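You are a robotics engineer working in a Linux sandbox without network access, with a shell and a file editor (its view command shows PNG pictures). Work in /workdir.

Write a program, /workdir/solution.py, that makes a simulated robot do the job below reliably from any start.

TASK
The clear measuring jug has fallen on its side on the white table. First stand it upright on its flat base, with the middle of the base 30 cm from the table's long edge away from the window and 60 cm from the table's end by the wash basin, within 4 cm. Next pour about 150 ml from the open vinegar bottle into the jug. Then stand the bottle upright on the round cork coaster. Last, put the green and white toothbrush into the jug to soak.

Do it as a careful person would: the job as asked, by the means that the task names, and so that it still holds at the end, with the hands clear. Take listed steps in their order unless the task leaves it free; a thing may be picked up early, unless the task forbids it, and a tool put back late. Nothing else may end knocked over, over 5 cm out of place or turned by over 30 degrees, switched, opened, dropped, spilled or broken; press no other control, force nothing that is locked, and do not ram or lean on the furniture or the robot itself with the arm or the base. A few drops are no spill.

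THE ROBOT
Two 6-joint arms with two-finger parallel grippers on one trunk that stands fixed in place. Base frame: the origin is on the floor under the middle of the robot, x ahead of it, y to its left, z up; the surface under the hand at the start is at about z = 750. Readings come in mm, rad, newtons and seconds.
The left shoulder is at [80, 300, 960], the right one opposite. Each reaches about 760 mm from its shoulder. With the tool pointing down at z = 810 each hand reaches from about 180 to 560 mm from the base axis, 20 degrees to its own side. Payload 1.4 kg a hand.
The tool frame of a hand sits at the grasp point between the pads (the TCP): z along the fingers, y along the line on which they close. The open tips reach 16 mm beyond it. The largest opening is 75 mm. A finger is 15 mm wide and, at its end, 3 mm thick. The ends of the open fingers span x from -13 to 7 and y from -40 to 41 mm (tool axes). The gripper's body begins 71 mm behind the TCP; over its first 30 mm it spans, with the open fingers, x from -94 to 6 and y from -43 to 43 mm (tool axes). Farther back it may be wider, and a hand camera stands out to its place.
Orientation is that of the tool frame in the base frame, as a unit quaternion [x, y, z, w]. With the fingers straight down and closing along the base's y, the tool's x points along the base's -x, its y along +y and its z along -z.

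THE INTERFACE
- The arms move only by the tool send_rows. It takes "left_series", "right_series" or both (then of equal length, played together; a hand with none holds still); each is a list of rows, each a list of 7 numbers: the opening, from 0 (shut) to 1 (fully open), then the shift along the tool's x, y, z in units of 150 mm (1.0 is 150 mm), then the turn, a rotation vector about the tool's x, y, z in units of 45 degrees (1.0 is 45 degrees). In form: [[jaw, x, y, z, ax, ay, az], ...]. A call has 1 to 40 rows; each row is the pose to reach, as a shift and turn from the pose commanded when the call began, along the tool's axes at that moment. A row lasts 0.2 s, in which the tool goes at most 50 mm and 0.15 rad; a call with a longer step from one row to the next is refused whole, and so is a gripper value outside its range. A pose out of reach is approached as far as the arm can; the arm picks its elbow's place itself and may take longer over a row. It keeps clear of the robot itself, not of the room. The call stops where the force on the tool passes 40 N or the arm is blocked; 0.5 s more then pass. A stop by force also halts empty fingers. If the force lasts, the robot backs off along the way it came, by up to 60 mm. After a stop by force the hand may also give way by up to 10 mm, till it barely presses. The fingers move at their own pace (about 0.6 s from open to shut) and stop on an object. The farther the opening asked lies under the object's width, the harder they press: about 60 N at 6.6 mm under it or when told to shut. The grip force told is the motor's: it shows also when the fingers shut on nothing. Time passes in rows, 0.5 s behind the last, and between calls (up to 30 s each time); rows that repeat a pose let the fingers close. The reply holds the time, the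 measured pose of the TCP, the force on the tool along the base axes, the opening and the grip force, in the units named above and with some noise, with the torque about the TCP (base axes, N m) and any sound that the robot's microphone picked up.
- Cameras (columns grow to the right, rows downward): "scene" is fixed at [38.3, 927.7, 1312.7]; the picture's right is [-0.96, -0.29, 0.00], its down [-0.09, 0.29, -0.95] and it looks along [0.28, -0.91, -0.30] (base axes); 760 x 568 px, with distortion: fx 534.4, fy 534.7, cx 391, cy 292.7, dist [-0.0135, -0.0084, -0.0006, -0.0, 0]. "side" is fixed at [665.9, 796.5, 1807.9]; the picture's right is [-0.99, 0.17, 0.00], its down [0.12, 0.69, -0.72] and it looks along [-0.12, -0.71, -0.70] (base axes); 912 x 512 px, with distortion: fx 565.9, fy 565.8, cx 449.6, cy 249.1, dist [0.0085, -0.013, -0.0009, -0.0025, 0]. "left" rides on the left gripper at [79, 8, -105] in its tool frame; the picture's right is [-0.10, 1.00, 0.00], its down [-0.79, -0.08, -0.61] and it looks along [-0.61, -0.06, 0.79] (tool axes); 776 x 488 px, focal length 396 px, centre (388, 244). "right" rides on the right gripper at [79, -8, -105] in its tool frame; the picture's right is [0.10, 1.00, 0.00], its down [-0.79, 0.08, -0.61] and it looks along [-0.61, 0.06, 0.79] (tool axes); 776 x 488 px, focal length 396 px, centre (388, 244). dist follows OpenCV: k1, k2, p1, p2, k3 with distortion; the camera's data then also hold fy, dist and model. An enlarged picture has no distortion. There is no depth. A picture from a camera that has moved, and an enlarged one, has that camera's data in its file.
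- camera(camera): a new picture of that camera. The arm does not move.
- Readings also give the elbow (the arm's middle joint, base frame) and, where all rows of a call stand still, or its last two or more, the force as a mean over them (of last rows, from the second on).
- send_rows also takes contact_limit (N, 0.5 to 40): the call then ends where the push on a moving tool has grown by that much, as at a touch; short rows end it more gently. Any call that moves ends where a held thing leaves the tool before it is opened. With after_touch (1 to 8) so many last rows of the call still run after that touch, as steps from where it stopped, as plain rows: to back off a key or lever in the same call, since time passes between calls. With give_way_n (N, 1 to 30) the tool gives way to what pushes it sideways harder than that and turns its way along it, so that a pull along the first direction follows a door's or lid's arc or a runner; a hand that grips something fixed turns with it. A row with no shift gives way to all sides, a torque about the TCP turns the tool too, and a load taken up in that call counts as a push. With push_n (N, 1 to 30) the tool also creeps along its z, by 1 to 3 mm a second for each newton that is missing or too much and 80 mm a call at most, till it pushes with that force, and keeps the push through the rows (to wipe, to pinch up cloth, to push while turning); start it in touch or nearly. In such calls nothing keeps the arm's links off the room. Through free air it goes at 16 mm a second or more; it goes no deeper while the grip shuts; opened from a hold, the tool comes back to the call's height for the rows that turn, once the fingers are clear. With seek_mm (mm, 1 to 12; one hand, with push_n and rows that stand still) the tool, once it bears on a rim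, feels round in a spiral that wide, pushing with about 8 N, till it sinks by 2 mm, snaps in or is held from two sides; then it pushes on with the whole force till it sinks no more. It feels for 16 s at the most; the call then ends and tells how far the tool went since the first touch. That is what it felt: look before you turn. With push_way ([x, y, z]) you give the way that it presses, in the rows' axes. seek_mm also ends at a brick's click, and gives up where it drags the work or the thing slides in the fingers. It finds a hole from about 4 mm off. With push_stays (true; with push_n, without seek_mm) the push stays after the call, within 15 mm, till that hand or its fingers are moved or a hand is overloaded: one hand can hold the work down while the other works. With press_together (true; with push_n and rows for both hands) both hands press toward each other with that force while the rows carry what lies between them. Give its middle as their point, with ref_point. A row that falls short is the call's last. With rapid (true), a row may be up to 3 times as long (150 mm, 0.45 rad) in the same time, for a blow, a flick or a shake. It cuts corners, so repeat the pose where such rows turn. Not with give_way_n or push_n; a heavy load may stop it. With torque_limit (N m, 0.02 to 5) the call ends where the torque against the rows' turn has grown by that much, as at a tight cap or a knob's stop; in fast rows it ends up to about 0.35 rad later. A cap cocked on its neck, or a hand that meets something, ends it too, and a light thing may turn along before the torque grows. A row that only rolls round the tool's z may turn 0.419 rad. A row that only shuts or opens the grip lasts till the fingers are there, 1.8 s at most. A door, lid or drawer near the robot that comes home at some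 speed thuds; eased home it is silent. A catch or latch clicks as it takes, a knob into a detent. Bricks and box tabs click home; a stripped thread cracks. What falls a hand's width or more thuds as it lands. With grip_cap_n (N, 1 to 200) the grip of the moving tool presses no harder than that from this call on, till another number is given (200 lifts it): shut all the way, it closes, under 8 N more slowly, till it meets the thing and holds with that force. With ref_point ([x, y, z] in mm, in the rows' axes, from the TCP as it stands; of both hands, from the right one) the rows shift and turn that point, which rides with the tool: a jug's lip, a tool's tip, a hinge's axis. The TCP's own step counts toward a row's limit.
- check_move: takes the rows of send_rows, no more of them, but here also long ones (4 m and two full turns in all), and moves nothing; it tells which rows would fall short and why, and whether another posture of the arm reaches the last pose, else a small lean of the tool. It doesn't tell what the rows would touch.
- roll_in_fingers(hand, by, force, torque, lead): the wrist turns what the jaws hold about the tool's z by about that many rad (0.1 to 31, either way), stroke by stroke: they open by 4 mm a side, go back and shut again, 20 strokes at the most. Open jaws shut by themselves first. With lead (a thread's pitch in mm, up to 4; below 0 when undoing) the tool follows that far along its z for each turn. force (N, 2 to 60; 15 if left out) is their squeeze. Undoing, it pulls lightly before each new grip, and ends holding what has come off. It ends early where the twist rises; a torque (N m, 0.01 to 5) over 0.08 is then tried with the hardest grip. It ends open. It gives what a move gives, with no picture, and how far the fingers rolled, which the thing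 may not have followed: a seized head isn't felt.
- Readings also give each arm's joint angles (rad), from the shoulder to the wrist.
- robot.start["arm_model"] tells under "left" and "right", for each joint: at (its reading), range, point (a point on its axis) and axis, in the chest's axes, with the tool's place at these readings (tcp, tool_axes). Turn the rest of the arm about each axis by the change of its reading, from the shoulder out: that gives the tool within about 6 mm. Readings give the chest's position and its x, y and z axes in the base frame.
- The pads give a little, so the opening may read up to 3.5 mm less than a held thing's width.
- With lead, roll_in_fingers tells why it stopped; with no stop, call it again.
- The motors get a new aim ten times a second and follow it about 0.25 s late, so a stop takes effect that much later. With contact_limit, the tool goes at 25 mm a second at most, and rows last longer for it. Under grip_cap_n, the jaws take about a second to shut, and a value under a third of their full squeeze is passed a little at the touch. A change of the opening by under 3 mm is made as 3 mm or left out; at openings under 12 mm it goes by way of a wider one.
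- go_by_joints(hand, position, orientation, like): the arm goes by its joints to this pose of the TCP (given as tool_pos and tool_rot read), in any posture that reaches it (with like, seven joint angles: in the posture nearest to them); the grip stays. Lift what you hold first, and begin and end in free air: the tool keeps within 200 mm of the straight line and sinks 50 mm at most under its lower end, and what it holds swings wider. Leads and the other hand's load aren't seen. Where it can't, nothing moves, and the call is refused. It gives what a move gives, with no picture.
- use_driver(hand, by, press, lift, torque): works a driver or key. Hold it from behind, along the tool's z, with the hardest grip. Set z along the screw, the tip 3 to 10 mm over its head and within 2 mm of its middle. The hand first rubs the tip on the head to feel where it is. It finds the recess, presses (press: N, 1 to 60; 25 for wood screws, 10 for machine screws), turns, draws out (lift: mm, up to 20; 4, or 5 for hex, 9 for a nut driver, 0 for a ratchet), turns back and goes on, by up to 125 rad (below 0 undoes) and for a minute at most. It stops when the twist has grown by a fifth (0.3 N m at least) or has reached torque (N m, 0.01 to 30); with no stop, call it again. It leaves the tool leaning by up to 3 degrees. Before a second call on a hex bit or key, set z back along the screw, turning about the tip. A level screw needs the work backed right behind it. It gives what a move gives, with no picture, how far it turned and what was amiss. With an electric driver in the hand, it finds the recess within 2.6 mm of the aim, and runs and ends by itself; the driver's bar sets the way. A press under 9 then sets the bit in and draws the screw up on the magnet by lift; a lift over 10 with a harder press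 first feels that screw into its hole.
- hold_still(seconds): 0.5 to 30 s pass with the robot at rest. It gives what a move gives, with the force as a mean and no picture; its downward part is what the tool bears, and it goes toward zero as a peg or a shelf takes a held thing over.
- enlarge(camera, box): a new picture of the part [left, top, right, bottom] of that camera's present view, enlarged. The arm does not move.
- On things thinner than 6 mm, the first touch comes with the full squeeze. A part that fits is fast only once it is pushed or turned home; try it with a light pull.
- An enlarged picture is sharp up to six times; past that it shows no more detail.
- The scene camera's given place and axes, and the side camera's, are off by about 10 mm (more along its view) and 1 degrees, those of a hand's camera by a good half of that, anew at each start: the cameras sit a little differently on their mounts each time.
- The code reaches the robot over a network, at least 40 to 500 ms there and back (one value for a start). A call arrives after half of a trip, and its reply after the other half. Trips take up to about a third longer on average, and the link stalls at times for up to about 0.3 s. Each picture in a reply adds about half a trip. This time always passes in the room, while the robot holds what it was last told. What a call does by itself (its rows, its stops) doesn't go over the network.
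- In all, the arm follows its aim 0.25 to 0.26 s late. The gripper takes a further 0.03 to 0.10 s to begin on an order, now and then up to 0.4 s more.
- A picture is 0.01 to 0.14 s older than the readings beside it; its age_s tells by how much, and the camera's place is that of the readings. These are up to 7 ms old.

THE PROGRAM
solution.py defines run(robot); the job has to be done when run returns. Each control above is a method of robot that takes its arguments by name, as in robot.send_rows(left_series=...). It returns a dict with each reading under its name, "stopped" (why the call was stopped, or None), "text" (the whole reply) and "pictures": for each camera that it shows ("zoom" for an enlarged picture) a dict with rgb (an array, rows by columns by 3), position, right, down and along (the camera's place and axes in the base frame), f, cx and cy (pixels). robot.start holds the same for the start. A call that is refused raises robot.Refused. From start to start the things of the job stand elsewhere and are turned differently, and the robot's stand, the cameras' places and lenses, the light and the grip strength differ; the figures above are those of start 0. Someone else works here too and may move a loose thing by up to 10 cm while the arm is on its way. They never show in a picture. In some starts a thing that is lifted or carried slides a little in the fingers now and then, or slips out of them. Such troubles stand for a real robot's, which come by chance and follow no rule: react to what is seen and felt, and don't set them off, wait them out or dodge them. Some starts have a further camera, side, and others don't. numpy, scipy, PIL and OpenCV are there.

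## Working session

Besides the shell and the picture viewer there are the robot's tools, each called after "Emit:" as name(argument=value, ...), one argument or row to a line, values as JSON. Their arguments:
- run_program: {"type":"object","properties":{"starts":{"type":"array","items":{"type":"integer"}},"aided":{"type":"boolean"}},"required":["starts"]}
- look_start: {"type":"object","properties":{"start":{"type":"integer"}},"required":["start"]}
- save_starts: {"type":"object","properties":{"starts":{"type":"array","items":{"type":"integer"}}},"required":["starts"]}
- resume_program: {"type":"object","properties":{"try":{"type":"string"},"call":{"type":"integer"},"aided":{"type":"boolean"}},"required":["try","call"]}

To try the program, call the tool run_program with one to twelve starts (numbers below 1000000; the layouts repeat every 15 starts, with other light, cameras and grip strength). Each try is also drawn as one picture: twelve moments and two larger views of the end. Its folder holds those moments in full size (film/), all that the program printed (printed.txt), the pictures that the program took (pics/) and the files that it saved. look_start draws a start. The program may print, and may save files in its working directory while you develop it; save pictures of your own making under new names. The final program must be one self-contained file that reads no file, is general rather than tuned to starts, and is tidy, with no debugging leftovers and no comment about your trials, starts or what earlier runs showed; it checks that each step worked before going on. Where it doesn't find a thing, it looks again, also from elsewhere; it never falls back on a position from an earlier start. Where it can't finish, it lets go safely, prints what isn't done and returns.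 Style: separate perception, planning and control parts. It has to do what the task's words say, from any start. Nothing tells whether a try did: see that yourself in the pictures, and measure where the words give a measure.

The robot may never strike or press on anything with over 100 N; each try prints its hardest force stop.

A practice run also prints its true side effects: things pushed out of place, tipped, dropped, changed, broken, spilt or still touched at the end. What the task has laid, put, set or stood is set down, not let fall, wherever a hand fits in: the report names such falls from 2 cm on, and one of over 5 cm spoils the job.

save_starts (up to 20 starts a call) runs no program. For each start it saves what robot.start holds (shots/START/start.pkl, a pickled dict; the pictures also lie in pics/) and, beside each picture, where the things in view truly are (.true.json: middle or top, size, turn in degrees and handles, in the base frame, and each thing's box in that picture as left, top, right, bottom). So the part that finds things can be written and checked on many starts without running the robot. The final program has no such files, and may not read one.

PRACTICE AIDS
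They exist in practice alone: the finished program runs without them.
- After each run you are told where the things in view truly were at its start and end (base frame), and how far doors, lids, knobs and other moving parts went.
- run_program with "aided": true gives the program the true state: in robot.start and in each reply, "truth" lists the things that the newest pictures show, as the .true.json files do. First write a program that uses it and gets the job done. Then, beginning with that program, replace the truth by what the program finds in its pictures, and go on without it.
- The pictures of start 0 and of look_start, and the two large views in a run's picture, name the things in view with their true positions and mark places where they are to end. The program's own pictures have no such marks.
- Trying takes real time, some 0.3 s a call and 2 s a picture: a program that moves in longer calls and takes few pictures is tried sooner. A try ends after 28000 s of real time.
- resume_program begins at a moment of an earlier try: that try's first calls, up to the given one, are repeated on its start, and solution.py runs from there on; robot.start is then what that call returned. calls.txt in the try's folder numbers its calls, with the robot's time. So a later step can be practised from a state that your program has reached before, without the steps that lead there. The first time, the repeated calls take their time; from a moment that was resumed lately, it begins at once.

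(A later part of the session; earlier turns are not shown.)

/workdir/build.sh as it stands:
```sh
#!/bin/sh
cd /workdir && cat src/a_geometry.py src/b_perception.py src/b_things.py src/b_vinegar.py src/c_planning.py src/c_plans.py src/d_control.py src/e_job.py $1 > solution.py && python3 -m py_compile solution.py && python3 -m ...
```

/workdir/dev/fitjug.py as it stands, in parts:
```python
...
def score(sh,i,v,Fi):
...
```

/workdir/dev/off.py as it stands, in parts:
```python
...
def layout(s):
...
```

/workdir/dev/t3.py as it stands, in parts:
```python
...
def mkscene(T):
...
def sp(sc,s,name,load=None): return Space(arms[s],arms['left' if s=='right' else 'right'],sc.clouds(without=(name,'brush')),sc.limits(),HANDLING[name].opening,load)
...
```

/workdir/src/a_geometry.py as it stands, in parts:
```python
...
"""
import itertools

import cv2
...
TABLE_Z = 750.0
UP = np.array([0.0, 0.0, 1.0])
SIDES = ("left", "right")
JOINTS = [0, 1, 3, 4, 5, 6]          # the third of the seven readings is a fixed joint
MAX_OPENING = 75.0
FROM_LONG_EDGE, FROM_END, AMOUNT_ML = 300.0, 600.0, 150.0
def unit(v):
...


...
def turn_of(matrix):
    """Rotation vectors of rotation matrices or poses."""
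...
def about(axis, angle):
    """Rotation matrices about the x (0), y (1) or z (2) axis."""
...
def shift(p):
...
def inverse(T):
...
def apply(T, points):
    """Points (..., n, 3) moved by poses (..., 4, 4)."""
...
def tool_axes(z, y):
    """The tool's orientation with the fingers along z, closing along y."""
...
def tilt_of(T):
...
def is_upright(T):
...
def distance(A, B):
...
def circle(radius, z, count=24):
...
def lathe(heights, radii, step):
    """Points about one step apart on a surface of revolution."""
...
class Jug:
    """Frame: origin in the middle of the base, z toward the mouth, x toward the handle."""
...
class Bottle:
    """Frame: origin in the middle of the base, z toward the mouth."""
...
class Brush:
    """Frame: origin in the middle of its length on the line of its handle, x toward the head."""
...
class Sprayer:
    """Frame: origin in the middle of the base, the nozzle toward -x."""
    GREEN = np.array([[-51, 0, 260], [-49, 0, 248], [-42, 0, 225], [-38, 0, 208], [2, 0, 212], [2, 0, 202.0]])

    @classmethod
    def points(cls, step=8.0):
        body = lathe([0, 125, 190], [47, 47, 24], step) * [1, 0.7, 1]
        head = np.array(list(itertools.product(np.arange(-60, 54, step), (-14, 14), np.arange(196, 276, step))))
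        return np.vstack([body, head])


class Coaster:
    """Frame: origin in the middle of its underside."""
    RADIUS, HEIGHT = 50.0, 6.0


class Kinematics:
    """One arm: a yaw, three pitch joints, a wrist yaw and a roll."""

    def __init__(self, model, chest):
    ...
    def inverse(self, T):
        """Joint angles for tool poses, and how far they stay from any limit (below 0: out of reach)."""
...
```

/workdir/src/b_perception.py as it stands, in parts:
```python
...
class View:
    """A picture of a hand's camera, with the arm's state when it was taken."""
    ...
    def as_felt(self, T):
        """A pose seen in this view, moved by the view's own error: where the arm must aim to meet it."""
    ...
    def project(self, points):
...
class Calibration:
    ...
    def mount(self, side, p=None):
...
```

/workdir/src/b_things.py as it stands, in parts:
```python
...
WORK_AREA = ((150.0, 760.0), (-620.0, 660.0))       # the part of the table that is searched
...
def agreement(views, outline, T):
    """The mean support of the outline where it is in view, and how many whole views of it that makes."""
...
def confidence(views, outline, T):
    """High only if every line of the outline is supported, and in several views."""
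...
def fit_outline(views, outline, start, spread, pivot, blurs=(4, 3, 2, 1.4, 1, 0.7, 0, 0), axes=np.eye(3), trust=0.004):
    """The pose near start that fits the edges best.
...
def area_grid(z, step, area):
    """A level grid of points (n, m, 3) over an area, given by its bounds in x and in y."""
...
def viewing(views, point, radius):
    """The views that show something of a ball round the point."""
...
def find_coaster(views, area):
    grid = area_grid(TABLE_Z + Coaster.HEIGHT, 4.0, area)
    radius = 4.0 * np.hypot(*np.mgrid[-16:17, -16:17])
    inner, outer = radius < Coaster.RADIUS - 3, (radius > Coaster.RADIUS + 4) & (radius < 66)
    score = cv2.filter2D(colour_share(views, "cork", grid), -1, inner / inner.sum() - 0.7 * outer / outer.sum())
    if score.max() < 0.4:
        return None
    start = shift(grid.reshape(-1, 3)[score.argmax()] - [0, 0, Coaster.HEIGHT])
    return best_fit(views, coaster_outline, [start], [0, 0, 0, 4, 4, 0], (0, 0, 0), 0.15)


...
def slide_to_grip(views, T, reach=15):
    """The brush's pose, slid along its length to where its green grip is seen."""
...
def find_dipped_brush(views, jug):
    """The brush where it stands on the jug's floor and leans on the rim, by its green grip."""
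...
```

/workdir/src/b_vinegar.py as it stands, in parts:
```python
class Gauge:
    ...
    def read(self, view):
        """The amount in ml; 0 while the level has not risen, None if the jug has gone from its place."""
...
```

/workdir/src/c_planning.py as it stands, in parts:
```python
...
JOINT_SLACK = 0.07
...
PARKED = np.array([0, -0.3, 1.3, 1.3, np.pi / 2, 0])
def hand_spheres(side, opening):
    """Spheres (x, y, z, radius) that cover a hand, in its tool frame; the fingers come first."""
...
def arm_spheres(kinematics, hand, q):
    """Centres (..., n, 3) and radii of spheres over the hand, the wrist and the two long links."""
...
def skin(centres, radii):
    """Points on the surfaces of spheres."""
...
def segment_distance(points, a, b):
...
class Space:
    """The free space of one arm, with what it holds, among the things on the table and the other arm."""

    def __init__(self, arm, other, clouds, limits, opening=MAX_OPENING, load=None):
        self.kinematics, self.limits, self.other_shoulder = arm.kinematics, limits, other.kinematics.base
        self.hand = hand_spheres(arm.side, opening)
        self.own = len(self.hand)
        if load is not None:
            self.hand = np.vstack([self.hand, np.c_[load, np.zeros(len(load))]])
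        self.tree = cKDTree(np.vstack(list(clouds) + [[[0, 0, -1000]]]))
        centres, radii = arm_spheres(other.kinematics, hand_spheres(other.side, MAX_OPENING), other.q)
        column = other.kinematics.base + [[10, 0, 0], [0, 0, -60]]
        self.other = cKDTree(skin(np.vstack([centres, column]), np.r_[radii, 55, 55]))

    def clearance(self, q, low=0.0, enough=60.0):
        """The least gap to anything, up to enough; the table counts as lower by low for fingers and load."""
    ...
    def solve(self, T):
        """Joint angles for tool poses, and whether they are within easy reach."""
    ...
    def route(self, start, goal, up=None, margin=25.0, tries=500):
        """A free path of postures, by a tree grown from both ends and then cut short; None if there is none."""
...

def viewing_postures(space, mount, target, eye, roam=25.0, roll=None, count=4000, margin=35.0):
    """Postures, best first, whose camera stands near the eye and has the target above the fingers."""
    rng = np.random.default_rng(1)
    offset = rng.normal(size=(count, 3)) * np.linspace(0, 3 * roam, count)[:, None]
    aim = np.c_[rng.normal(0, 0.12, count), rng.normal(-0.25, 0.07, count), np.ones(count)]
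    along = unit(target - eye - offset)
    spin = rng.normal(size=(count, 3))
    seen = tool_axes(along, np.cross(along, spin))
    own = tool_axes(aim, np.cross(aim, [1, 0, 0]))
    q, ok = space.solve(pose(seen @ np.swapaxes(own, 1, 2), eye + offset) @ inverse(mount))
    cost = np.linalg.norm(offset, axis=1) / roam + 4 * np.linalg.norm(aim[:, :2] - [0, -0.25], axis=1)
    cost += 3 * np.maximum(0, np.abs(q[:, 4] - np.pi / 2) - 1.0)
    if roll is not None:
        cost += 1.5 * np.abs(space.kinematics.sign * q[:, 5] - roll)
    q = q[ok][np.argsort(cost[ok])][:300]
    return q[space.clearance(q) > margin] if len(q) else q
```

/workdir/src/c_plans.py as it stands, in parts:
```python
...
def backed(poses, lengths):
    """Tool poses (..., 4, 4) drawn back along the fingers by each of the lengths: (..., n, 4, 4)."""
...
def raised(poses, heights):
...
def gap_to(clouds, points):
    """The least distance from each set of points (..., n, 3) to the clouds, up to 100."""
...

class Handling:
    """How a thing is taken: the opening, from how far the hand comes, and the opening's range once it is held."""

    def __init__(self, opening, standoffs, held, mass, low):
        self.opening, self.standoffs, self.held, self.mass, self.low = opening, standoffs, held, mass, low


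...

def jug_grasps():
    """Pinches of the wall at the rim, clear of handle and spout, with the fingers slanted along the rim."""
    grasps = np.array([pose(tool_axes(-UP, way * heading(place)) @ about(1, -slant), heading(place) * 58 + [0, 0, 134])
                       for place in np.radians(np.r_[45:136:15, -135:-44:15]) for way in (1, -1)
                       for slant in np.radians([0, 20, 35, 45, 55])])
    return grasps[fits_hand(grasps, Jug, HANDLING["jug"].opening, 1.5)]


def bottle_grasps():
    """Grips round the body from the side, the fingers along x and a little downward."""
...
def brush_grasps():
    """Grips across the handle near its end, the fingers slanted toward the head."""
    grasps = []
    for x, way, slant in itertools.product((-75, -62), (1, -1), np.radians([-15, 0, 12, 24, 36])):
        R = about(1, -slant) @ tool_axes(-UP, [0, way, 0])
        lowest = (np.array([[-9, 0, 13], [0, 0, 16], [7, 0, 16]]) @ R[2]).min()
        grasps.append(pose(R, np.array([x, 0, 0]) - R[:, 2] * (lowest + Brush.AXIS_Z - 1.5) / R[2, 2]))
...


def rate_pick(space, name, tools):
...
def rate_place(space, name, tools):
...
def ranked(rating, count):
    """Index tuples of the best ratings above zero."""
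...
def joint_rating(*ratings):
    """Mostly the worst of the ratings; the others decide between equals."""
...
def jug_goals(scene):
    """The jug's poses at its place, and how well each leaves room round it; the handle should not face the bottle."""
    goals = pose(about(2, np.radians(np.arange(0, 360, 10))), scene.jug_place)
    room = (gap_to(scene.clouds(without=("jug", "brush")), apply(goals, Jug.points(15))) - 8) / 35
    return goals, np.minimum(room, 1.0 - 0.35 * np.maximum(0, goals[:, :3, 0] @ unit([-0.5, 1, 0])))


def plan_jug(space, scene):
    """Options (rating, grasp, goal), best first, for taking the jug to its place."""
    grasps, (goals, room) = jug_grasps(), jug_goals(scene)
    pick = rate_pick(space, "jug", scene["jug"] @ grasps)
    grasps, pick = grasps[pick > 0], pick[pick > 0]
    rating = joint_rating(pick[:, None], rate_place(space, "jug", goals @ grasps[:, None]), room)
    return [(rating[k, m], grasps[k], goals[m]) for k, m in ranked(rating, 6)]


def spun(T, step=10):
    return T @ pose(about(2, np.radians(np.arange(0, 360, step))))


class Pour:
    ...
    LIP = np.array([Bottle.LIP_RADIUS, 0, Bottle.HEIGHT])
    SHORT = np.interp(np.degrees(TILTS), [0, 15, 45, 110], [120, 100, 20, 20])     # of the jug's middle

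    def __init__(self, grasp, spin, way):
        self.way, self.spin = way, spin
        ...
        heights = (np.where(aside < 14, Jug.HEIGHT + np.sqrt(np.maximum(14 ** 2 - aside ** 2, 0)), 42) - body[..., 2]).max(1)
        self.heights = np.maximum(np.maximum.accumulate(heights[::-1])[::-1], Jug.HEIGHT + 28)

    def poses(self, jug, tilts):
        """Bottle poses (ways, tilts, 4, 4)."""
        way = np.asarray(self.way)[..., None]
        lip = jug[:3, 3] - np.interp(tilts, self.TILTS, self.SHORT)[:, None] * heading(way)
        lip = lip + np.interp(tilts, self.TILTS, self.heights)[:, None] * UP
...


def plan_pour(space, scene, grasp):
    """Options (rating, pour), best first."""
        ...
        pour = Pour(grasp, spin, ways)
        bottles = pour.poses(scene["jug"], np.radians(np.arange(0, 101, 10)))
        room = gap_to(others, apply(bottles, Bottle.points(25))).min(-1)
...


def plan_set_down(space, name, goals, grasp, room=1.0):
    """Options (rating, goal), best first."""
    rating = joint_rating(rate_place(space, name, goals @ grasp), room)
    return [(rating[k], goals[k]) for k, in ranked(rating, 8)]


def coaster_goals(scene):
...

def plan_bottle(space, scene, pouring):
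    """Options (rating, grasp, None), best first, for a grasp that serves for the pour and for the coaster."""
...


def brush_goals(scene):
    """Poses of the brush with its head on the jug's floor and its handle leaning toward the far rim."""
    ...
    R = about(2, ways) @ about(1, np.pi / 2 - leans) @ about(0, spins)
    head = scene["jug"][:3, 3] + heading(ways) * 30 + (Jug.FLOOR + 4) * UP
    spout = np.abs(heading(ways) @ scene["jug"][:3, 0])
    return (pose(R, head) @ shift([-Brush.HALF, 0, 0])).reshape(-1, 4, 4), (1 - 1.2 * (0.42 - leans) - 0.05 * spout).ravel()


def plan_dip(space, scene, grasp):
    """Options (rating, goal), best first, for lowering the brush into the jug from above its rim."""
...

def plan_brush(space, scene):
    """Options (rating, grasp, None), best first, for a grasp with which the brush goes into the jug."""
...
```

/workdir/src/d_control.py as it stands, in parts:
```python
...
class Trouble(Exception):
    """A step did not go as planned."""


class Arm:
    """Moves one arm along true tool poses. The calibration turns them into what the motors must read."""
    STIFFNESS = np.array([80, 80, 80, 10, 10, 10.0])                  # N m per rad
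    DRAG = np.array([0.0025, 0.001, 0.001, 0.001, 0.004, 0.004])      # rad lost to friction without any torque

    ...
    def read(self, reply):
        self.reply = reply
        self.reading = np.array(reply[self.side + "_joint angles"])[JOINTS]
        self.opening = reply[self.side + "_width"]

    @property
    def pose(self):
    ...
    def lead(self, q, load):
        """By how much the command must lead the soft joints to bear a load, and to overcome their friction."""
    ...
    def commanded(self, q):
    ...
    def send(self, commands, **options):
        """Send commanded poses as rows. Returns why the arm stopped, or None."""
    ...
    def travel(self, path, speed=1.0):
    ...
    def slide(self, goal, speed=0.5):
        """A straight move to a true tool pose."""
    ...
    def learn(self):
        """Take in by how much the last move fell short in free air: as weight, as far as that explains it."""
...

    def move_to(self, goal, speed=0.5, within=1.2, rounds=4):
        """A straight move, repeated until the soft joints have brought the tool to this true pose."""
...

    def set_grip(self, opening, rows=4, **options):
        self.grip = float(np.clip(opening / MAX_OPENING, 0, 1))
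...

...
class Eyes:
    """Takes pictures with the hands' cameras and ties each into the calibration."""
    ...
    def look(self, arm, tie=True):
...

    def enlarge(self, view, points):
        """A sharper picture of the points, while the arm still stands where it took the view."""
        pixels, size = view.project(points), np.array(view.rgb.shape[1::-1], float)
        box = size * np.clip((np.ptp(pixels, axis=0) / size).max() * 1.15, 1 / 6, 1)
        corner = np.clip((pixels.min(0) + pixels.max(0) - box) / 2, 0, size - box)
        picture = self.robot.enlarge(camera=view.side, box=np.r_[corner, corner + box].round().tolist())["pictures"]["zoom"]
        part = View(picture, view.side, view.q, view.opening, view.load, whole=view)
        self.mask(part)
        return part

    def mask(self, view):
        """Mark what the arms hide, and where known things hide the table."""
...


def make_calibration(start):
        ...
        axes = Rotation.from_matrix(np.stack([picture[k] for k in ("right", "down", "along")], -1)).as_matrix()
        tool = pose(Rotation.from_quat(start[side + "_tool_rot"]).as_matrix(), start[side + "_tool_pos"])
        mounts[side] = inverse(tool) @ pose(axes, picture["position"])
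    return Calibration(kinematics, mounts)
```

```bash
cd /workdir && cat > dev/t5.py <<'E'
exec(open('/workdir/dev/t3.py').read().split("if __name__")[0])
for s in (10,0,3,13):
    sc=mkscene(layout(s)); o=plan_jug(sp(sc,'left','jug'),sc); sc['jug']=o[0][2]; sc['bottle']=coaster_goals(sc)[0]
    G=brush_grasps()
    for a in SIDES:
        S=sp(sc,a,'brush'); pick=rate_pick(S,'brush',sc['brush']@G); dip=np.array([max([r for r,_ in plan_dip(S,sc,g)],default=-1) for g in G])
        print(s,a,'pick',pick.clip(-1).round(1)); print(s,a,'dip ',dip.round(1))
E
python3 dev/t5.py; python3 -c "
exec(open('/workdir/dev/t3.py').read().split('if __name__')[0]); k=cal.kinematics['left']; print(k.low,k.high,k.links,k.tip,k.sign)"
```

```text
10 left pick [ 0.7  0.2 -0.  -0.5 -1.  -0.6 -0.7 -1.  -1.  -1.   0.8  0.2 -0.5 -0.4 -1.  -0.5 -0.7 -0.8 -0.6 -1. ]
10 left dip  [-1.  -1.   0.4  0.6  1.   1.3  1.3  1.3  1.   1.1 -1.  -1.  -1.   0.1  0.5  0.7  1.3  1.3  1.2  1. ]
10 right pick [ 1.   0.2 -0.5 -1.  -1.  -1.  -1.  -1.  -1.  -1.   1.   0.4 -0.5 -1.  -1.  -1.  -1.  -1.  -1.  -1. ]
10 right dip  [-1.  -1.  -1.   0.   0.1  1.3  1.2  1.   1.   1.2 -1.  -1.  -1.  -1.  -1.   0.7  1.2  1.   1.   1. ]
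0 left pick [-0.1 -0.3 -1.  -1.  -1.   0.4 -1.  -1.  -1.  -1.   0.  -0.2 -1.  -1.  -1.   0.7 -1.  -1.  -1.  -1. ]
0 left dip  [-1.  -1.   0.1  0.6  0.6  1.2  1.3  1.2  1.   1.1 -1.  -1.  -1.   0.3  0.5  0.7  1.3  1.2  1.   1. ]
0 right pick [ 1.   1.   1.   0.4 -0.5 -1.  -1.  -1.  -1.  -1.   1.   1.   1.   0.7 -0.2 -1.  -1.  -1.  -1.  -1. ]
0 right dip  [-1.  -1.  -1.   0.4  0.3  1.3  1.3  1.   1.   1.2 -1.  -1.  -1.  -1.   0.2  0.7  1.3  1.   1.   1. ]
3 left pick [-1.  -1.  -1.  -0.4 -1.  -1.  -1.   0.  -0.1 -1.  -1.  -1.  -1.  -0.8 -0.6 -1.  -1.  -0.2  0.4 -1. ]
3 left dip  [-1.  -1.   0.1  0.9  0.9  1.3  1.3  1.3  1.2  1.1 -1.  -1.  -1.   0.2  0.6  0.7  1.3  1.3  1.3  1. ]
3 right pick [ 1.   1.   1.  -0.  -1.  -1.  -1.  -1.  -1.  -1.   0.9  1.   1.   0.4 -0.6 -1.  -1.  -1.  -1.  -1. ]
3 right dip  [-1.  -1.   0.3  0.4  0.8  1.3  1.3  1.3  1.   1.2 -1.  -1.  -1.   0.3  0.4  0.7  1.3  1.3  1.   1. ]
13 left pick [-1. -1. -1. -1. -1. -1. -1. -1. -1. -1. -1. -1. -1. -1. -1. -1. -1. -1. -1. -1.]
13 left dip  [-1.  -1.  -1.  -1.   0.4  1.3  1.2  1.   1.   1.1 -1.  -1.  -1.  -1.  -1.   0.7  1.2  1.   1.   1. ]
13 right pick [ 0.9  1.   1.   1.   0.6 -1.  -1.  -1.  -1.  -0.7  0.7  1.   1.   1.   0.9 -1.  -1.  -1.  -1.  -0.9]
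13 right dip  [-1.  -1.  -1.   0.   0.4  1.3  1.3  1.   1.   1.2 -1.  -1.  -1.  -1.  -1.   0.7  1.3  1.   1.   1. ]
[-2.58 -1.54  0.03 -1.54  0.03 -2.06] [3.02 2.06 3.05 1.54 3.11 2.06] [np.float64(20.000249998437518), np.float64(263.99123091496807), np.float64(252.23691244542303), np.float64(73.98327105906515)] [ 44.07   0.02 166.23] -1.0
```

```bash
cd /workdir && python3 - <<'E'
def edit(p):
    global s,path
    path=p; s=open(p).read()
def rep(a,b):
    global s
    assert s.count(a)==1,(s.count(a),a)
    s=s.replace(a,b)
def cut(a,b,new):
    global s
    i=s.index(a); j=s.index(b,i) if b else len(s); s=s[:i]+new+s[j:]
def save(): open(path,'w').write(s)

edit('src/a_geometry.py')
rep('''    RADIUS, HEIGHT = 50.0, 6.0
''','''    RADIUS, HEIGHT = 50.0, 6.0

    @classmethod
    def points(cls, step=8.0):
        return lathe([cls.HEIGHT - 1, cls.HEIGHT], [cls.RADIUS, cls.RADIUS], step)
''')
rep('''    GREEN = np.array([[-51''','''    HEIGHT = 275.0
    GREEN = np.array([[-51''')
save()

edit('src/b_things.py')
rep("inner, outer = radius < Coaster.RADIUS - 3,","inner, outer = (radius > Bottle.RADIUS) & (radius < Coaster.RADIUS - 3),")
rep("    if score.max() < 0.4:\n","    if score.max() < 0.35:\n")
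save()

edit('src/c_planning.py')
rep("def __init__(self, arm, other, clouds, limits, opening=MAX_OPENING, load=None):","def __init__(self, arm, other, other_q, clouds, limits, opening, load=None):")
rep('''        centres, radii = arm_spheres(other.kinematics, hand_spheres(other.side, MAX_OPENING), other.q)
''','''        centres, radii = self.other_spheres = arm_spheres(other.kinematics, hand_spheres(other.side, MAX_OPENING), other_q)
''')
cut("def viewing_postures(",None,'''def in_frame(points):
    """Whether points, given in a hand camera's axes, are in its picture and clear of the open fingers."""
    depth = np.maximum(points[..., 2], 1)
    x, y = np.abs(points[..., 0]) / depth, points[..., 1] / depth
    return (x < 0.9) & (-0.56 < y) & (y < 0.36) & ~((y > -0.16) & (0.2 < x) & (x < 0.52 + 1.05 * y))


def viewing_postures(space, mount, now, points, eye, roam, count=8000):
    """Free postures, best first, whose camera stands near the eye and shows the points."""
    rng = np.random.default_rng(1)
    offset = rng.normal(size=(count, 3)) * np.geomspace(12, 200, count)[:, None]
    aim = np.c_[rng.normal(0, 0.15, count), rng.normal(-0.24, 0.1, count), np.ones(count)]
    along = unit(points.mean(0) - eye - offset)
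    R = tool_axes(along, np.cross(along, rng.normal(size=(count, 3))))
    cameras = pose(R @ np.swapaxes(tool_axes(aim, np.cross(aim, [1, 0, 0])), 1, 2), eye + offset)
    q, ok = space.solve(cameras @ inverse(mount))
    framed = in_frame(apply(inverse(cameras), points))
    cost = np.linalg.norm(offset, axis=1) / roam + 2 * np.linalg.norm(aim[:, :2] - [0, -0.24], axis=1)
    cost += 3 * np.maximum(0, np.abs(q[:, 4] - np.pi / 2) - 1.0) + 0.3 * np.linalg.norm(q - now, axis=1)
    order = np.flatnonzero(ok)[np.argsort((cost - 10 * framed.mean(1))[ok])][:1500]
    order = order[space.clearance(q[order], enough=36.0) > 35][:200] if len(order) else order
    centres, radii = space.other_spheres
    shown = framed[order] & (segment_distance(centres, cameras[order, None, :3, 3], points[None]) > radii).all(-1)
    return q[order[np.argsort(cost[order] - 10 * shown.mean(1))]]


def way_up(space, tool, height):
    """Poses that raise the tool as far as the arm can, a little aslant where that keeps it clearer of its neighbours."""
    ways = np.vstack([[0, 0, 0], circle(0.4, 0, 8)]) + UP
    poses = shift(ways[:, None] * np.linspace(0, height, 17)[:, None]) @ tool
    q, slack = space.kinematics.inverse(poses)
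    reached = np.cumprod(slack >= np.minimum(JOINT_SLACK / 2, slack[:, :1]), axis=1) > 0
    gaps = np.minimum.accumulate(space.clearance(q[:, 1:], low=100, enough=25), axis=1) + space.clearance(q[:, 1:], 100, 25)
    best = (((gaps + 20) * reached[:, 1:]).mean(1) + 3 * (np.arange(len(ways)) == 0)).argmax()
    return poses[best, reached[best]]


class Scene:
    """Where the table and the things on it were last seen."""
    SHAPES = {"jug": Jug, "bottle": Bottle, "brush": Brush, "sprayer": Sprayer, "coaster": Coaster}
    TALL = ("jug", "bottle", "sprayer")

    def __init__(self):
        self.corner, self.poses = None, {}
        self.lost = dict.fromkeys(self.SHAPES)        # things to be looked for, with the place where each last was

    def __getitem__(self, name):
        return self.poses.get(name)

    def __setitem__(self, name, T):
        if T is not None:
            self.poses[name] = T
            self.lost.pop(name, None)

    def lose(self, *names):
        self.lost.update({name: self.poses.pop(name)[:3, 3] for name in names if name in self.poses})

    @property
    def jug_place(self):
        return apply(self.corner, [[FROM_LONG_EDGE, -FROM_END, 0]])[0]

    def area(self, near=None, reach=190.0):
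        """The bounds in x and in y of the part of the table that is worked on, or of its part round a place."""
        bounds = np.array(WORK_AREA)
        if self.corner is not None:
            bounds[0, 0], bounds[1, 1] = self.corner[:2, 3] + [10, -10]
        if near is None:
            return bounds
        return np.clip(np.clip(near[:2], *bounds.T)[:, None] + [-reach, reach], bounds[:, :1], bounds[:, 1:])

    def clouds(self, without=()):
        return [apply(T, self.SHAPES[name].points()) for name, T in self.poses.items() if name not in without]

    def ceilings(self):
        """Layers of points over the places where tall things may be that have not been found."""
        return [area_grid(TABLE_Z + self.SHAPES[name].HEIGHT, 25.0, self.area(near, 140.0)).reshape(-1, 3)
                for name, near in self.lost.items() if name in self.TALL]

    def limits(self):
        """Half spaces that keep the arms off the dispenser, the basin and the wall."""
        if self.corner is None:
            return np.array([[1, 0, 0, 660], [0, 1, 0, 800], [0, -1, 0, 560.0]])
        across, along, corner = self.corner[:3, 0], self.corner[:3, 1], self.corner[:3, 3]
        return np.array([[*across, across @ corner + 510], [*along, along @ corner + 150], [*-along, 1250 - along @ corner]])

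    def jug_in_place(self):
        jug = self["jug"]
        return jug is not None and is_upright(jug) and np.hypot(*(jug[:3, 3] - self.jug_place)[:2]) < 28

    def bottle_on_coaster(self):
        bottle, coaster = self["bottle"], self["coaster"]
        return bottle is not None and coaster is not None and is_upright(bottle) and distance(bottle, coaster) < 22

    def brush_in_jug(self):
        jug, brush = self["jug"], self["brush"]
        if jug is None or brush is None or not is_upright(jug):
            return False
        x, y, z = apply(inverse(jug) @ brush, [[Brush.HALF, 0, 0]])[0]
        return np.hypot(x, y) < Jug.BASE_RADIUS and z < 25 and abs(brush[2, 0]) > 0.5


''')
save()

edit('src/c_plans.py')
cut("class Handling:","def jug_grasps",'''Handling = collections.namedtuple("Handling", "opening standoffs held mass low lift rest")
# the opening to come with, the distances from which the hand looks again, the opening's range once the thing is held,
# its kg, how much lower than elsewhere the fingers may go, how high it is lifted, and its origin's height at rest
HANDLING = {"jug": Handling(38.0, (80, 34), (-1, 9), 0.12, 25.0, 60.0, 0.0),
            "bottle": Handling(MAX_OPENING, (85, 52), (58, 70), 0.64, 25.0, 170.0, 0.0),
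            "brush": Handling(44.0, (90, 35), (3, 18), 0.0, 60.0, 80.0, Brush.AXIS_Z)}


''')
rep("itertools.product((-75, -62), (1, -1)","itertools.product((-84, -72), (1, -1)")
rep('''scene.clouds(without=("jug", "brush")), apply(goals''','''scene.clouds(without=("jug", "brush")), apply(goals''')
cut("def plan_jug(","def spun",'''def plan_jug(space, scene):
    """Options (rating, grasp), best first, for taking the jug to its place."""
    grasps, (goals, room) = jug_grasps(), jug_goals(scene)
    pick = rate_pick(space, "jug", scene["jug"] @ grasps)
    grasps, pick = grasps[pick > 0], pick[pick > 0]
    if not len(grasps):
        return []
    rating = joint_rating(pick[:, None], rate_place(space, "jug", goals @ grasps[:, None]), room).max(1)
    return [(rating[k], grasps[k]) for k, in ranked(rating, 5)]


''')
rep('''    SHORT = np.interp(np.degrees(TILTS), [0, 15, 45, 110], [120, 100, 20, 20])     # of the jug's middle
''','''    SHORT = np.interp(np.degrees(TILTS), [0, 15, 45, 110], [120, 100, 20, 20])     # of the jug's middle
    LEAST = np.interp(np.degrees(TILTS), [0, 60], [Bottle.HEIGHT + HANDLING["bottle"].lift, Jug.HEIGHT + 28])
''')
rep("np.maximum.accumulate(heights[::-1])[::-1], Jug.HEIGHT + 28)","np.maximum.accumulate(heights[::-1])[::-1], self.LEAST)")
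rep('''    def poses(self, jug, tilts):
        """Bottle poses (ways, tilts, 4, 4)."""
        way = np.asarray(self.way)[..., None]
''','''    def poses(self, jug, degrees):
        """Bottle poses (ways, tilts, 4, 4)."""
        way, tilts = np.asarray(self.way)[..., None], np.radians(degrees)
''')
rep('''pour.poses(scene["jug"], np.radians(np.arange(0, 101, 10)))''','''pour.poses(scene["jug"], np.arange(0, 101, 10))''')
rep('''def plan_set_down(space, name, goals, grasp, room=1.0):
    """Options (rating, goal), best first."""
    rating = joint_rating(rate_place(space, name, goals @ grasp), room)
''','''class Dose:
    """How far to tip the bottle next: each degree frees about as much vinegar, which then runs out over some seconds."""
    FIRST, LAST, ML_PER_DEGREE, LAG = 70.0, 102.0, 25.0, 3.5

    def __init__(self, amount):
        self.amount, self.tilt, self.pending, self.flowing = amount, self.FIRST, 0.0, False

    def advance(self):
        if self.flowing:
            wanted = np.clip(0.7 * (AMOUNT_ML - self.amount) + 5, 15, 60)
            step = np.clip((wanted - self.pending) / self.ML_PER_DEGREE, 0, 2)
        else:
            step = (3.0 if self.tilt < 76 else 2.0) if self.amount < 70 else 1.0
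        self.tilt, self.pending = self.tilt + step, self.pending + step * self.ML_PER_DEGREE

    def note(self, reading, seconds):
        """Take in the gauge's reading; where ripples hide the level, go by what should have run."""
        run = self.pending * (1 - np.exp(-seconds / self.LAG))
        self.pending -= run
        self.flowing = self.flowing or reading > self.amount + 8
        if self.flowing:
            self.amount = reading if reading > self.amount - 8 else self.amount + run

    @property
    def complete(self):
        return self.tilt > self.LAST or self.flowing and self.amount + 0.6 * self.pending + 7 > AMOUNT_ML


def plan_set_down(space, name, goals, grasp, liking=1.0):
    """Options (rating, goal), best first."""
    rating = joint_rating(rate_place(space, name, goals @ grasp), liking)
''')
cut("def plan_bottle(","def brush_goals",'''def resting_goals(scene, name, origin):
    """Poses in which a thing rests on the table round a place, and how well each keeps near it and clear of the rest."""
    offsets = np.vstack([[0, 0, 0], circle(60, 0, 6), circle(120, 0, 12)])
    goals = spun(shift(np.r_[origin[:2], TABLE_Z + HANDLING[name].rest] + offsets)[:, None], 20).reshape(-1, 4, 4)
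    points, area = apply(goals, Scene.SHAPES[name].points(20)), scene.area()
    inside = ((points[..., :2] > area[:, 0]) & (points[..., :2] < area[:, 1] - 60)).all((1, 2))
    room = (gap_to(scene.clouds(without=(name,)), points) - 8) / 30
    return goals, np.where(inside, np.minimum(room, 1 - np.hypot(*(goals[:, :2, 3] - origin[:2]).T) / 300), -1.0)


def plan_bottle(space, scene, pouring):
    """Options (rating, grasp), best first, for a grasp that serves for the pour and for the coaster."""
    options = []
    for grasp in bottle_grasps():
        later = [plan_set_down(space, "bottle", coaster_goals(scene), grasp)]
        later += [plan_pour(space, scene, grasp)] if pouring and later[0] else []
        if all(later):
            grasps = spun(np.eye(4)) @ grasp
            liking = 1.0 if grasp[2, 0] < 0 else 0.5
            rating = joint_rating(rate_pick(space, "bottle", scene["bottle"] @ grasps), liking,
                                  *[min(option[0][0], 1.0) for option in later])
            options += [(rating[k], grasps[k]) for k, in ranked(rating, 3)]
    return sorted(options, key=lambda option: -option[0])[:8]


''')
rep("(Jug.FLOOR + 4) * UP\n    spout","(Jug.FLOOR + 7) * UP\n    spout")
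cut("def plan_brush(",None,'''def rate_brush_grasps(space, scene, lying):
    """How well each grasp takes the brush from each of its lying poses into the jug: (poses, grasps)."""
    grasps = brush_grasps()
    pick = rate_pick(space, "brush", lying[:, None] @ grasps)
    dip = [max([r for r, _ in plan_dip(space, scene, g)], default=-1) if p > 0 else -1 for g, p in zip(grasps, pick.max(0))]
    return joint_rating(pick, dip)


def plan_brush(space, scene):
    """Options (rating, grasp), best first, for a grasp with which the brush goes into the jug."""
    rating, grasps = rate_brush_grasps(space, scene, scene["brush"][None])[0], brush_grasps()
    return [(rating[k], grasps[k]) for k, in ranked(rating, 4)]


def plan_brush_move(space, scene):
    """Options (rating, grasp), best first, for just taking the brush up."""
    grasps = np.concatenate([shift([x, 0, 0]) @ brush_grasps() for x in (0, 40, 90)])
    rating = joint_rating(rate_pick(space, "brush", scene["brush"] @ grasps), 1 - np.abs(grasps[:, 0, 2]))
    return [(rating[k], grasps[k]) for k, in ranked(rating, 4)]


''')
save()

edit('src/a_geometry.py'); rep("import itertools\n","import collections\nimport itertools\n"); save()

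edit('src/d_control.py')
rep('''    """A step did not go as planned."""

''','''    """A step did not go as planned."""


class Lost(Trouble):
    """A thing is not where it was taken to be."""

''')
rep('''        self.reply = reply
        self.reading = np.array(reply[self.side + "_joint angles"])[JOINTS]
        self.opening = reply[self.side + "_width"]
''','''        """The joint angles are taken from the tool's pose, which is told more finely, where the two agree."""
        self.reply, self.opening = reply, reply[self.side + "_width"]
        told = np.array(reply[self.side + "_joint angles"])[JOINTS]
        fine = self.kinematics.inverse(tool_reading(reply, self.side))[0]
        self.reading = fine if np.abs(fine - told).max() < 0.004 else told
''')
rep('''class Arm:
''','''def tool_reading(reply, side):
    return pose(Rotation.from_quat(reply[side + "_tool_rot"]).as_matrix(), reply[side + "_tool_pos"])


class Arm:
''')
rep('''        tool = pose(Rotation.from_quat(start[side + "_tool_rot"]).as_matrix(), start[side + "_tool_pos"])
        mounts[side] = inverse(tool) @ pose(axes, picture["position"])
''','''        mounts[side] = inverse(tool_reading(start, side)) @ pose(axes, picture["position"])
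''')
cut("    def move_to(","    def set_grip",'''    def move_to(self, goal, speed=0.5, within=2.5):
        """A straight move, repeated until the soft joints have brought the tool to this true pose."""
        log = []  # DEBUG
        for _ in range(4):
            self.slide(goal, speed)
            self.learn()
            miss = max(distance(self.pose, goal), 100 * np.linalg.norm(turn_of(inverse(goal) @ self.pose)))
            log.append(round(miss, 1))  # DEBUG
            if miss < within:
                break
        print("  move", *log, "load %.2f" % self.load)  # DEBUG

    def bear(self, load):
        """Take up a load, or leave it to the table, without moving."""
        self.trim = np.zeros(6)
        self.run(np.repeat(self.pose[None], 8, 0), 0.2, np.linspace(self.load, load, 8))

    def rest(self):
        """Take the strain off the joints' friction, so that the arm does not creep."""
        self.aim = self.reading
        self.send(self.commanded(self.reading + self.lead(self.reading, self.load)[0])[None])

''')
cut("    def enlarge(","    def mask",'''    def enlarge(self, view, points):
        """A new, sharper picture of the points, while the arm still stands where it took the view."""
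        pixels, size = view.project(points), np.array(view.rgb.shape[1::-1], float)
        box = size * np.clip((np.ptp(pixels, axis=0) / size).max() * 1.25, 1 / 6, 1)
        corner = np.clip((pixels.min(0) + pixels.max(0) - box) / 2, 0, size - box)
        reply = self.robot.enlarge(camera=view.side, box=np.r_[corner, corner + box].round().tolist())
        part = View(reply["pictures"]["zoom"], view.side, view.q, view.opening, view.load, whole=view)
        self.mask(part)
        return part

''')
save()
E
cat > src/e_job.py <<'E'
# ======================================================================================
# Skills: looking, taking and setting down, each checked by the cameras
# ======================================================================================

FINDERS = {"jug": find_jug, "bottle": find_bottle, "coaster": find_coaster, "sprayer": find_sprayer, "brush": find_brush}
OUTLINES = {"jug": jug_outline, "bottle": bottle_outline, "brush": brush_outline, "coaster": coaster_outline}
MIDDLES = {"jug": (0, 0, 72), "bottle": (0, 0, 110), "brush": (-30, 0, 0), "coaster": (0, 0, 0)}
SEARCH_PLACES = [(x, y, TABLE_Z) for y in (-120, 160, -380, 420) for x in (320, 520)]


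class Skills:
    def __init__(self, robot):
        self.calibration, self.scene = make_calibration(robot.start), Scene()
        self.arms = {side: Arm(robot, side, self.calibration) for side in SIDES}
        self.eyes = Eyes(robot, self.arms, self.calibration, self.scene)
        self.fresh = []                           # views taken since a hand last came near a thing
        self.origins = {}                         # where each thing was taken from
        self.doubts = collections.Counter()       # how often a close look has missed each thing

    # ---- moving about ----

    def other(self, arm):
        return self.arms[SIDES[1 - SIDES.index(arm.side)]]

    def holder(self, name):
        return next((arm for arm in self.arms.values() if arm.holds == name), None)

    def space(self, arm, without=(), opening=None, extra=(), alone=False):
        """The arm's free space. With an opening: for its bare hand. Alone: as if the other arm were parked."""
        other = self.other(arm)
        if other.holds:
            self.scene[other.holds] = other.pose @ other.held
        clouds = self.scene.clouds(without=(arm.holds, "coaster", *without)) + list(extra)
        clouds += [] if opening else self.scene.ceilings()
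        load = apply(arm.held, Scene.SHAPES[arm.holds].points(14.0)) if arm.holds and not opening else None
        return Space(arm, other, PARKED if alone else other.q, clouds, self.scene.limits(),
                     opening or max(arm.opening, arm.grip * MAX_OPENING), load)

    def go(self, arm, postures, speed=1.0):
        """Take the arm to the first of the postures that it has a way to. Returns its index, or None."""
        space = self.space(arm)
        level = arm.holds in ("bottle", "jug") and tilt_of(arm.pose @ arm.held) < 0.5
        for margin in (28.0, 16.0):
            for k, q in enumerate(postures):
                path = space.route(arm.q, q, arm.held[:3, 2] if level else None, margin, tries=300)
                if path is not None:
                    arm.travel(path, speed * (1 if margin > 20 else 0.6))
                    return k
        return None

    def reach(self, arm, tools, speed=1.0):
        """Go to the first of the tool poses that there is a way to, with the other arm out of the way."""
        self.park(self.other(arm))
        k = self.go(arm, arm.kinematics.inverse(np.array(tools))[0], speed) if len(tools) else None
        if k is None:
            raise Trouble(f"the {arm.side} arm finds no free way")
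        return k

    def park(self, arm):
        if not arm.holds and np.abs(arm.q - PARKED).max() > 0.15:
            arm.grip = 1.0
            self.go(arm, [PARKED, PARKED + [0, -0.2, -0.2, 0, 0, 0]])

    def rise(self, arm, height, speed=0.5):
        way = way_up(self.space(arm, opening=None if arm.holds else max(arm.opening, 1.0)), arm.pose, height)
        if len(way) > 1:
            arm.run(way, speed)

    def withdraw(self, arm, back=60.0):
        """Leave the things as the hand came: an empty one backs off, and then it goes up over them."""
        hand = hand_spheres(arm.side, arm.opening)
        lowest = (apply(arm.pose, hand[:, :3])[:, 2] - hand[:, 3]).min() - TABLE_Z
        if arm.holds:
            lowest = min(lowest, apply(arm.pose @ arm.held, Scene.SHAPES[arm.holds].points(20))[:, 2].min() - TABLE_Z)
        elif lowest < Bottle.HEIGHT:
            space, way = self.space(arm, opening=max(arm.opening, 1.0)), backed(arm.pose, np.linspace(0, back, 7))
            q, slack = arm.kinematics.inverse(way)
            gaps = space.clearance(q, low=100)
            way = way[np.cumprod((slack >= min(0.02, slack[0])) & (gaps > min(10, gaps[0]) - 6)) > 0]
            if len(way) > 1:
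                arm.run(way, 0.3)
        tallest = max([Scene.SHAPES[name].HEIGHT for name in Scene.TALL if name in self.scene.lost], default=100)
        if lowest < tallest + 15:
            self.rise(arm, tallest + 25 - lowest)

    # ---- looking ----

    def view_from(self, arm, points, eye, roam=50.0, extra=()):
        """Look at the points from about the eye. Returns the view, or None if the arm cannot get there."""
        arm.grip = 1.0
        postures = viewing_postures(self.space(arm, extra=extra), self.calibration.mount(arm.side), arm.q, points, eye, roam)
        if self.go(arm, postures[:12:4]) is None:
            return None
        arm.rest()
        return self.eyes.look(arm)

    def side_view(self, arm, points, tools, away=290.0, high=130.0):
        """A view by the other hand, from where it is out of the way of this arm's coming tool poses."""
        helper, middle = self.other(arm), points.mean(0)
        swept = skin(*arm_spheres(arm.kinematics, hand_spheres(arm.side, MAX_OPENING), arm.kinematics.inverse(tools)[0]))
        toward = unit((helper.kinematics.base - middle) * [1, 1, 0])
        return self.view_from(helper, points, middle + away * toward + high * UP, extra=[swept])

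    def views_of(self, place):
        """New views of a place on the table from several sides, one after the other, by the free arms."""
        place = np.r_[place[:2], TABLE_Z + 40]
        points = place + np.vstack([circle(90, -40, 8), circle(50, 110, 4)])
        arms = sorted((a for a in self.arms.values() if not a.holds), key=lambda a: np.linalg.norm(a.kinematics.base - place))
        for arm in arms:
            self.park(self.other(arm))
            toward = unit((arm.kinematics.base - place) * [1, 1, 0])
            for angle, away in ((0.8, 190), (-0.8, 190), (0, 60)):
                view = self.view_from(arm, points, place + about(2, angle) @ toward * away + 340 * UP)
                if view is not None:
                    self.fresh = self.fresh[-7:] + [view]
                    yield view

    def find(self, name, views, near=None):
        """Look for a thing in these views, and note it in the scene if it is there."""
        scene, area = self.scene, self.scene.area(near)
        views = views if near is None else viewing(views, np.r_[near[:2], TABLE_Z + 40], 80)
        if len(views) > 1:
            if name == "brush" and scene["jug"] is not None and is_upright(scene["jug"]):
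                scene[name] = find_dipped_brush(views, scene["jug"])
            if name in scene.lost:
                scene[name] = FINDERS[name](views, area)
        if name not in scene.lost: print("  found", name, np.round(scene[name][:3, 3]), len(views), name in OUTLINES and round(confidence(views, OUTLINES[name], scene[name]), 2))  # DEBUG
        return name not in scene.lost

    def locate(self, name):
        """Find a lost thing: first round the place where it was, then anywhere."""
        near = self.scene.lost[name]
        if near is not None and (self.find(name, self.fresh, near) or
                                 any(self.find(name, self.fresh, near) for _ in self.views_of(near))):
            return
        for place in np.array(SEARCH_PLACES):
            if any(self.find(name, self.fresh, place) for _ in itertools.islice(self.views_of(place), 2)):
                return
        raise Trouble(f"the {name} is nowhere to be seen")

    def recheck(self, name, views):
        """Fit the pose of a thing on the table to close views; Lost if it is not about where it was."""
        T, outline = self.scene[name], OUTLINES[name]
        spread = [0, 0, 0, 4, 4, 2] if name == "bottle" else [0, 0, 0.04, 4, 4, 0]
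        found = fit_outline(views, outline, T, spread, MIDDLES[name], (3, 2, 1.4, 1, 0.7, 0, 0), trust=0.012)
        support, seen = agreement(views, outline, found)
        print("  recheck", name, np.round(found[:3, 3] - T[:3, 3], 1), round(support, 2), round(seen, 2))  # DEBUG
        if seen < 0.2:
            return
        if support < 0.27 * 0.8 ** self.doubts[name] or distance(found, T) > 20:
            self.doubts[name] += 1
            self.scene.lose(name)
            raise Lost(f"the {name} is no longer where it was")
        self.scene[name] = slide_to_grip(views, found) if name == "brush" else found

    def check_hold(self, arm, views):
        """Fit the held thing's pose in the hand, where it may have slid; Lost if the hand does not hold it."""
        name, outline, tool = arm.holds, OUTLINES[arm.holds], arm.pose
        least, most = HANDLING[name].held
        if least <= arm.opening <= most:
            for slack in (1, 4):
                found = fit_outline(views, outline, tool @ arm.held, slack * np.array([0.03, 0.06, 0.03, 4, 2, 4]),
                                    inverse(arm.held)[:3, 3], axes=tool[:3, :3], trust=0.02)
                support, seen = agreement(views, outline, found)
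                change = inverse(tool) @ found @ inverse(arm.held); print("  hold", name, np.round(change[:3, 3], 1), np.round(np.degrees(turn_of(change)), 1), round(support, 2), round(seen, 2), arm.opening)  # DEBUG
                if support > 0.3:
                    arm.held = inverse(tool) @ found if seen > 0.36 else arm.held
                    return
            if arm.opening > 2:
                return
        self.open_hand(arm, tool @ arm.held)
        self.scene.lose(name)
        raise Lost(f"the {name} is not in the hand")

    # ---- taking and setting down ----

    def choose(self, name, plan):
        """The arm with the best options for taking a thing, and those options."""
        loose = (name,) if self.scene.brush_in_jug() else (name, "brush")
        plans = [(arm, plan(self.space(arm, loose, HANDLING[name].opening, alone=True), self.scene)) for arm in self.arms.values()]
        print("  plans", name, [round(o[0][0], 2) if o else None for _, o in plans])  # DEBUG
        return max(plans, key=lambda choice: choice[1][0][0] if choice[1] else -1)

    def take(self, name, arm, options):
        """Grasp a thing by the first option that the arm has a way to, and lift it."""
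        if not options:
            raise Trouble(f"no hand can take the {name} as it lies")
        handling, thing = HANDLING[name], self.scene[name]
        arm.grip, self.fresh, self.origins[name] = handling.opening / MAX_OPENING, [], thing[:3, 3]
        grasp = options[self.reach(arm, [backed(thing @ grasp, handling.standoffs[:1])[0] for _, grasp in options])][1]
        for standoff in handling.standoffs:
            arm.move_to(backed(thing @ grasp, [standoff])[0], within=3.0)
            view = self.eyes.look(arm)
            self.recheck(name, [view])
            thing = view.as_felt(self.scene[name])
        arm.move_to(thing @ grasp, speed=0.2, within=2.0)
        arm.set_grip(0, rows=6)
        arm.holds, arm.held = name, inverse(arm.pose) @ thing
        arm.held[1, 3] = inverse(grasp)[1, 3]
        if handling.held[0] <= arm.opening <= handling.held[1]:
            arm.bear(handling.mass + (self.poured / 1000 if name == "jug" else 0))
            self.rise(arm, handling.lift, 0.3)
            arm.learn()
        self.check_hold(arm, [self.eyes.look(arm, tie=False)])
        return arm

    def open_hand(self, arm, T):
        """Let go of the held thing, which is then at T."""
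        self.scene[arm.holds], opening = T, HANDLING[arm.holds].opening
        arm.holds, arm.held = None, None
        if arm.load:
            arm.bear(0.0)
        arm.set_grip(opening, rows=5)

    def watch_held(self, arm, goal, also=()):
        """Views of the held thing over its goal, by the other hand from the side and by its own camera."""
        tool = goal @ inverse(arm.held)
        points = np.vstack([apply(arm.pose @ arm.held, Scene.SHAPES[arm.holds].points(70)), *also])
        side = self.side_view(arm, points, np.concatenate([backed(tool, (0, 45, 90)), raised(tool, (60, 120))]))
        return [self.eyes.look(arm, tie=False)] + ([side] if side else [])

    def set_down(self, arm, goals, liking=1.0, onto=None):
        """Carry the held thing over the best goal that the arm has a way to, lower it there and let go."""
        name, handling = arm.holds, HANDLING[arm.holds]
        options = plan_set_down(self.space(arm, ("brush",), handling.opening, alone=True), name, goals, inverse(arm.held), liking)
        goal = options[self.reach(arm, [raised(goal @ inverse(arm.held), [50])[0] for _, goal in options], 0.6)][1]
        arm.move_to(raised(goal @ inverse(arm.held), [35])[0], within=6.0)
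        views = self.watch_held(arm, goal, [apply(self.scene[onto], circle(50, 0, 12))] if onto else [])
        self.check_hold(arm, views)
        if onto:
            self.recheck(onto, views)
            goal[:2, 3] = self.scene[onto][:2, 3]
        arm.move_to(raised(goal @ inverse(arm.held), [10])[0], speed=0.3, within=3.0)
        arm.slide(raised(goal @ inverse(arm.held), [-3])[0], speed=0.08)
        print("  down", np.round((arm.pose @ arm.held - goal)[:3, 3], 1), np.degrees(tilt_of(arm.pose @ arm.held)).round(1))  # DEBUG
        self.leave(arm, goal)

    def leave(self, arm, T):
        """Let go and draw the hand away; the thing then has to be seen again to count as there."""
        name, self.fresh = arm.holds, []
        self.open_hand(arm, T)
        arm.slide(backed(arm.pose, HANDLING[name].standoffs[1:])[0], speed=0.25)
        self.withdraw(arm, 30.0)
        self.scene.lose(name)

    def put_aside(self, arm):
        self.set_down(arm, *resting_goals(self.scene, arm.holds, self.origins[arm.holds]))


E
echo
```

```text
(no output)
```

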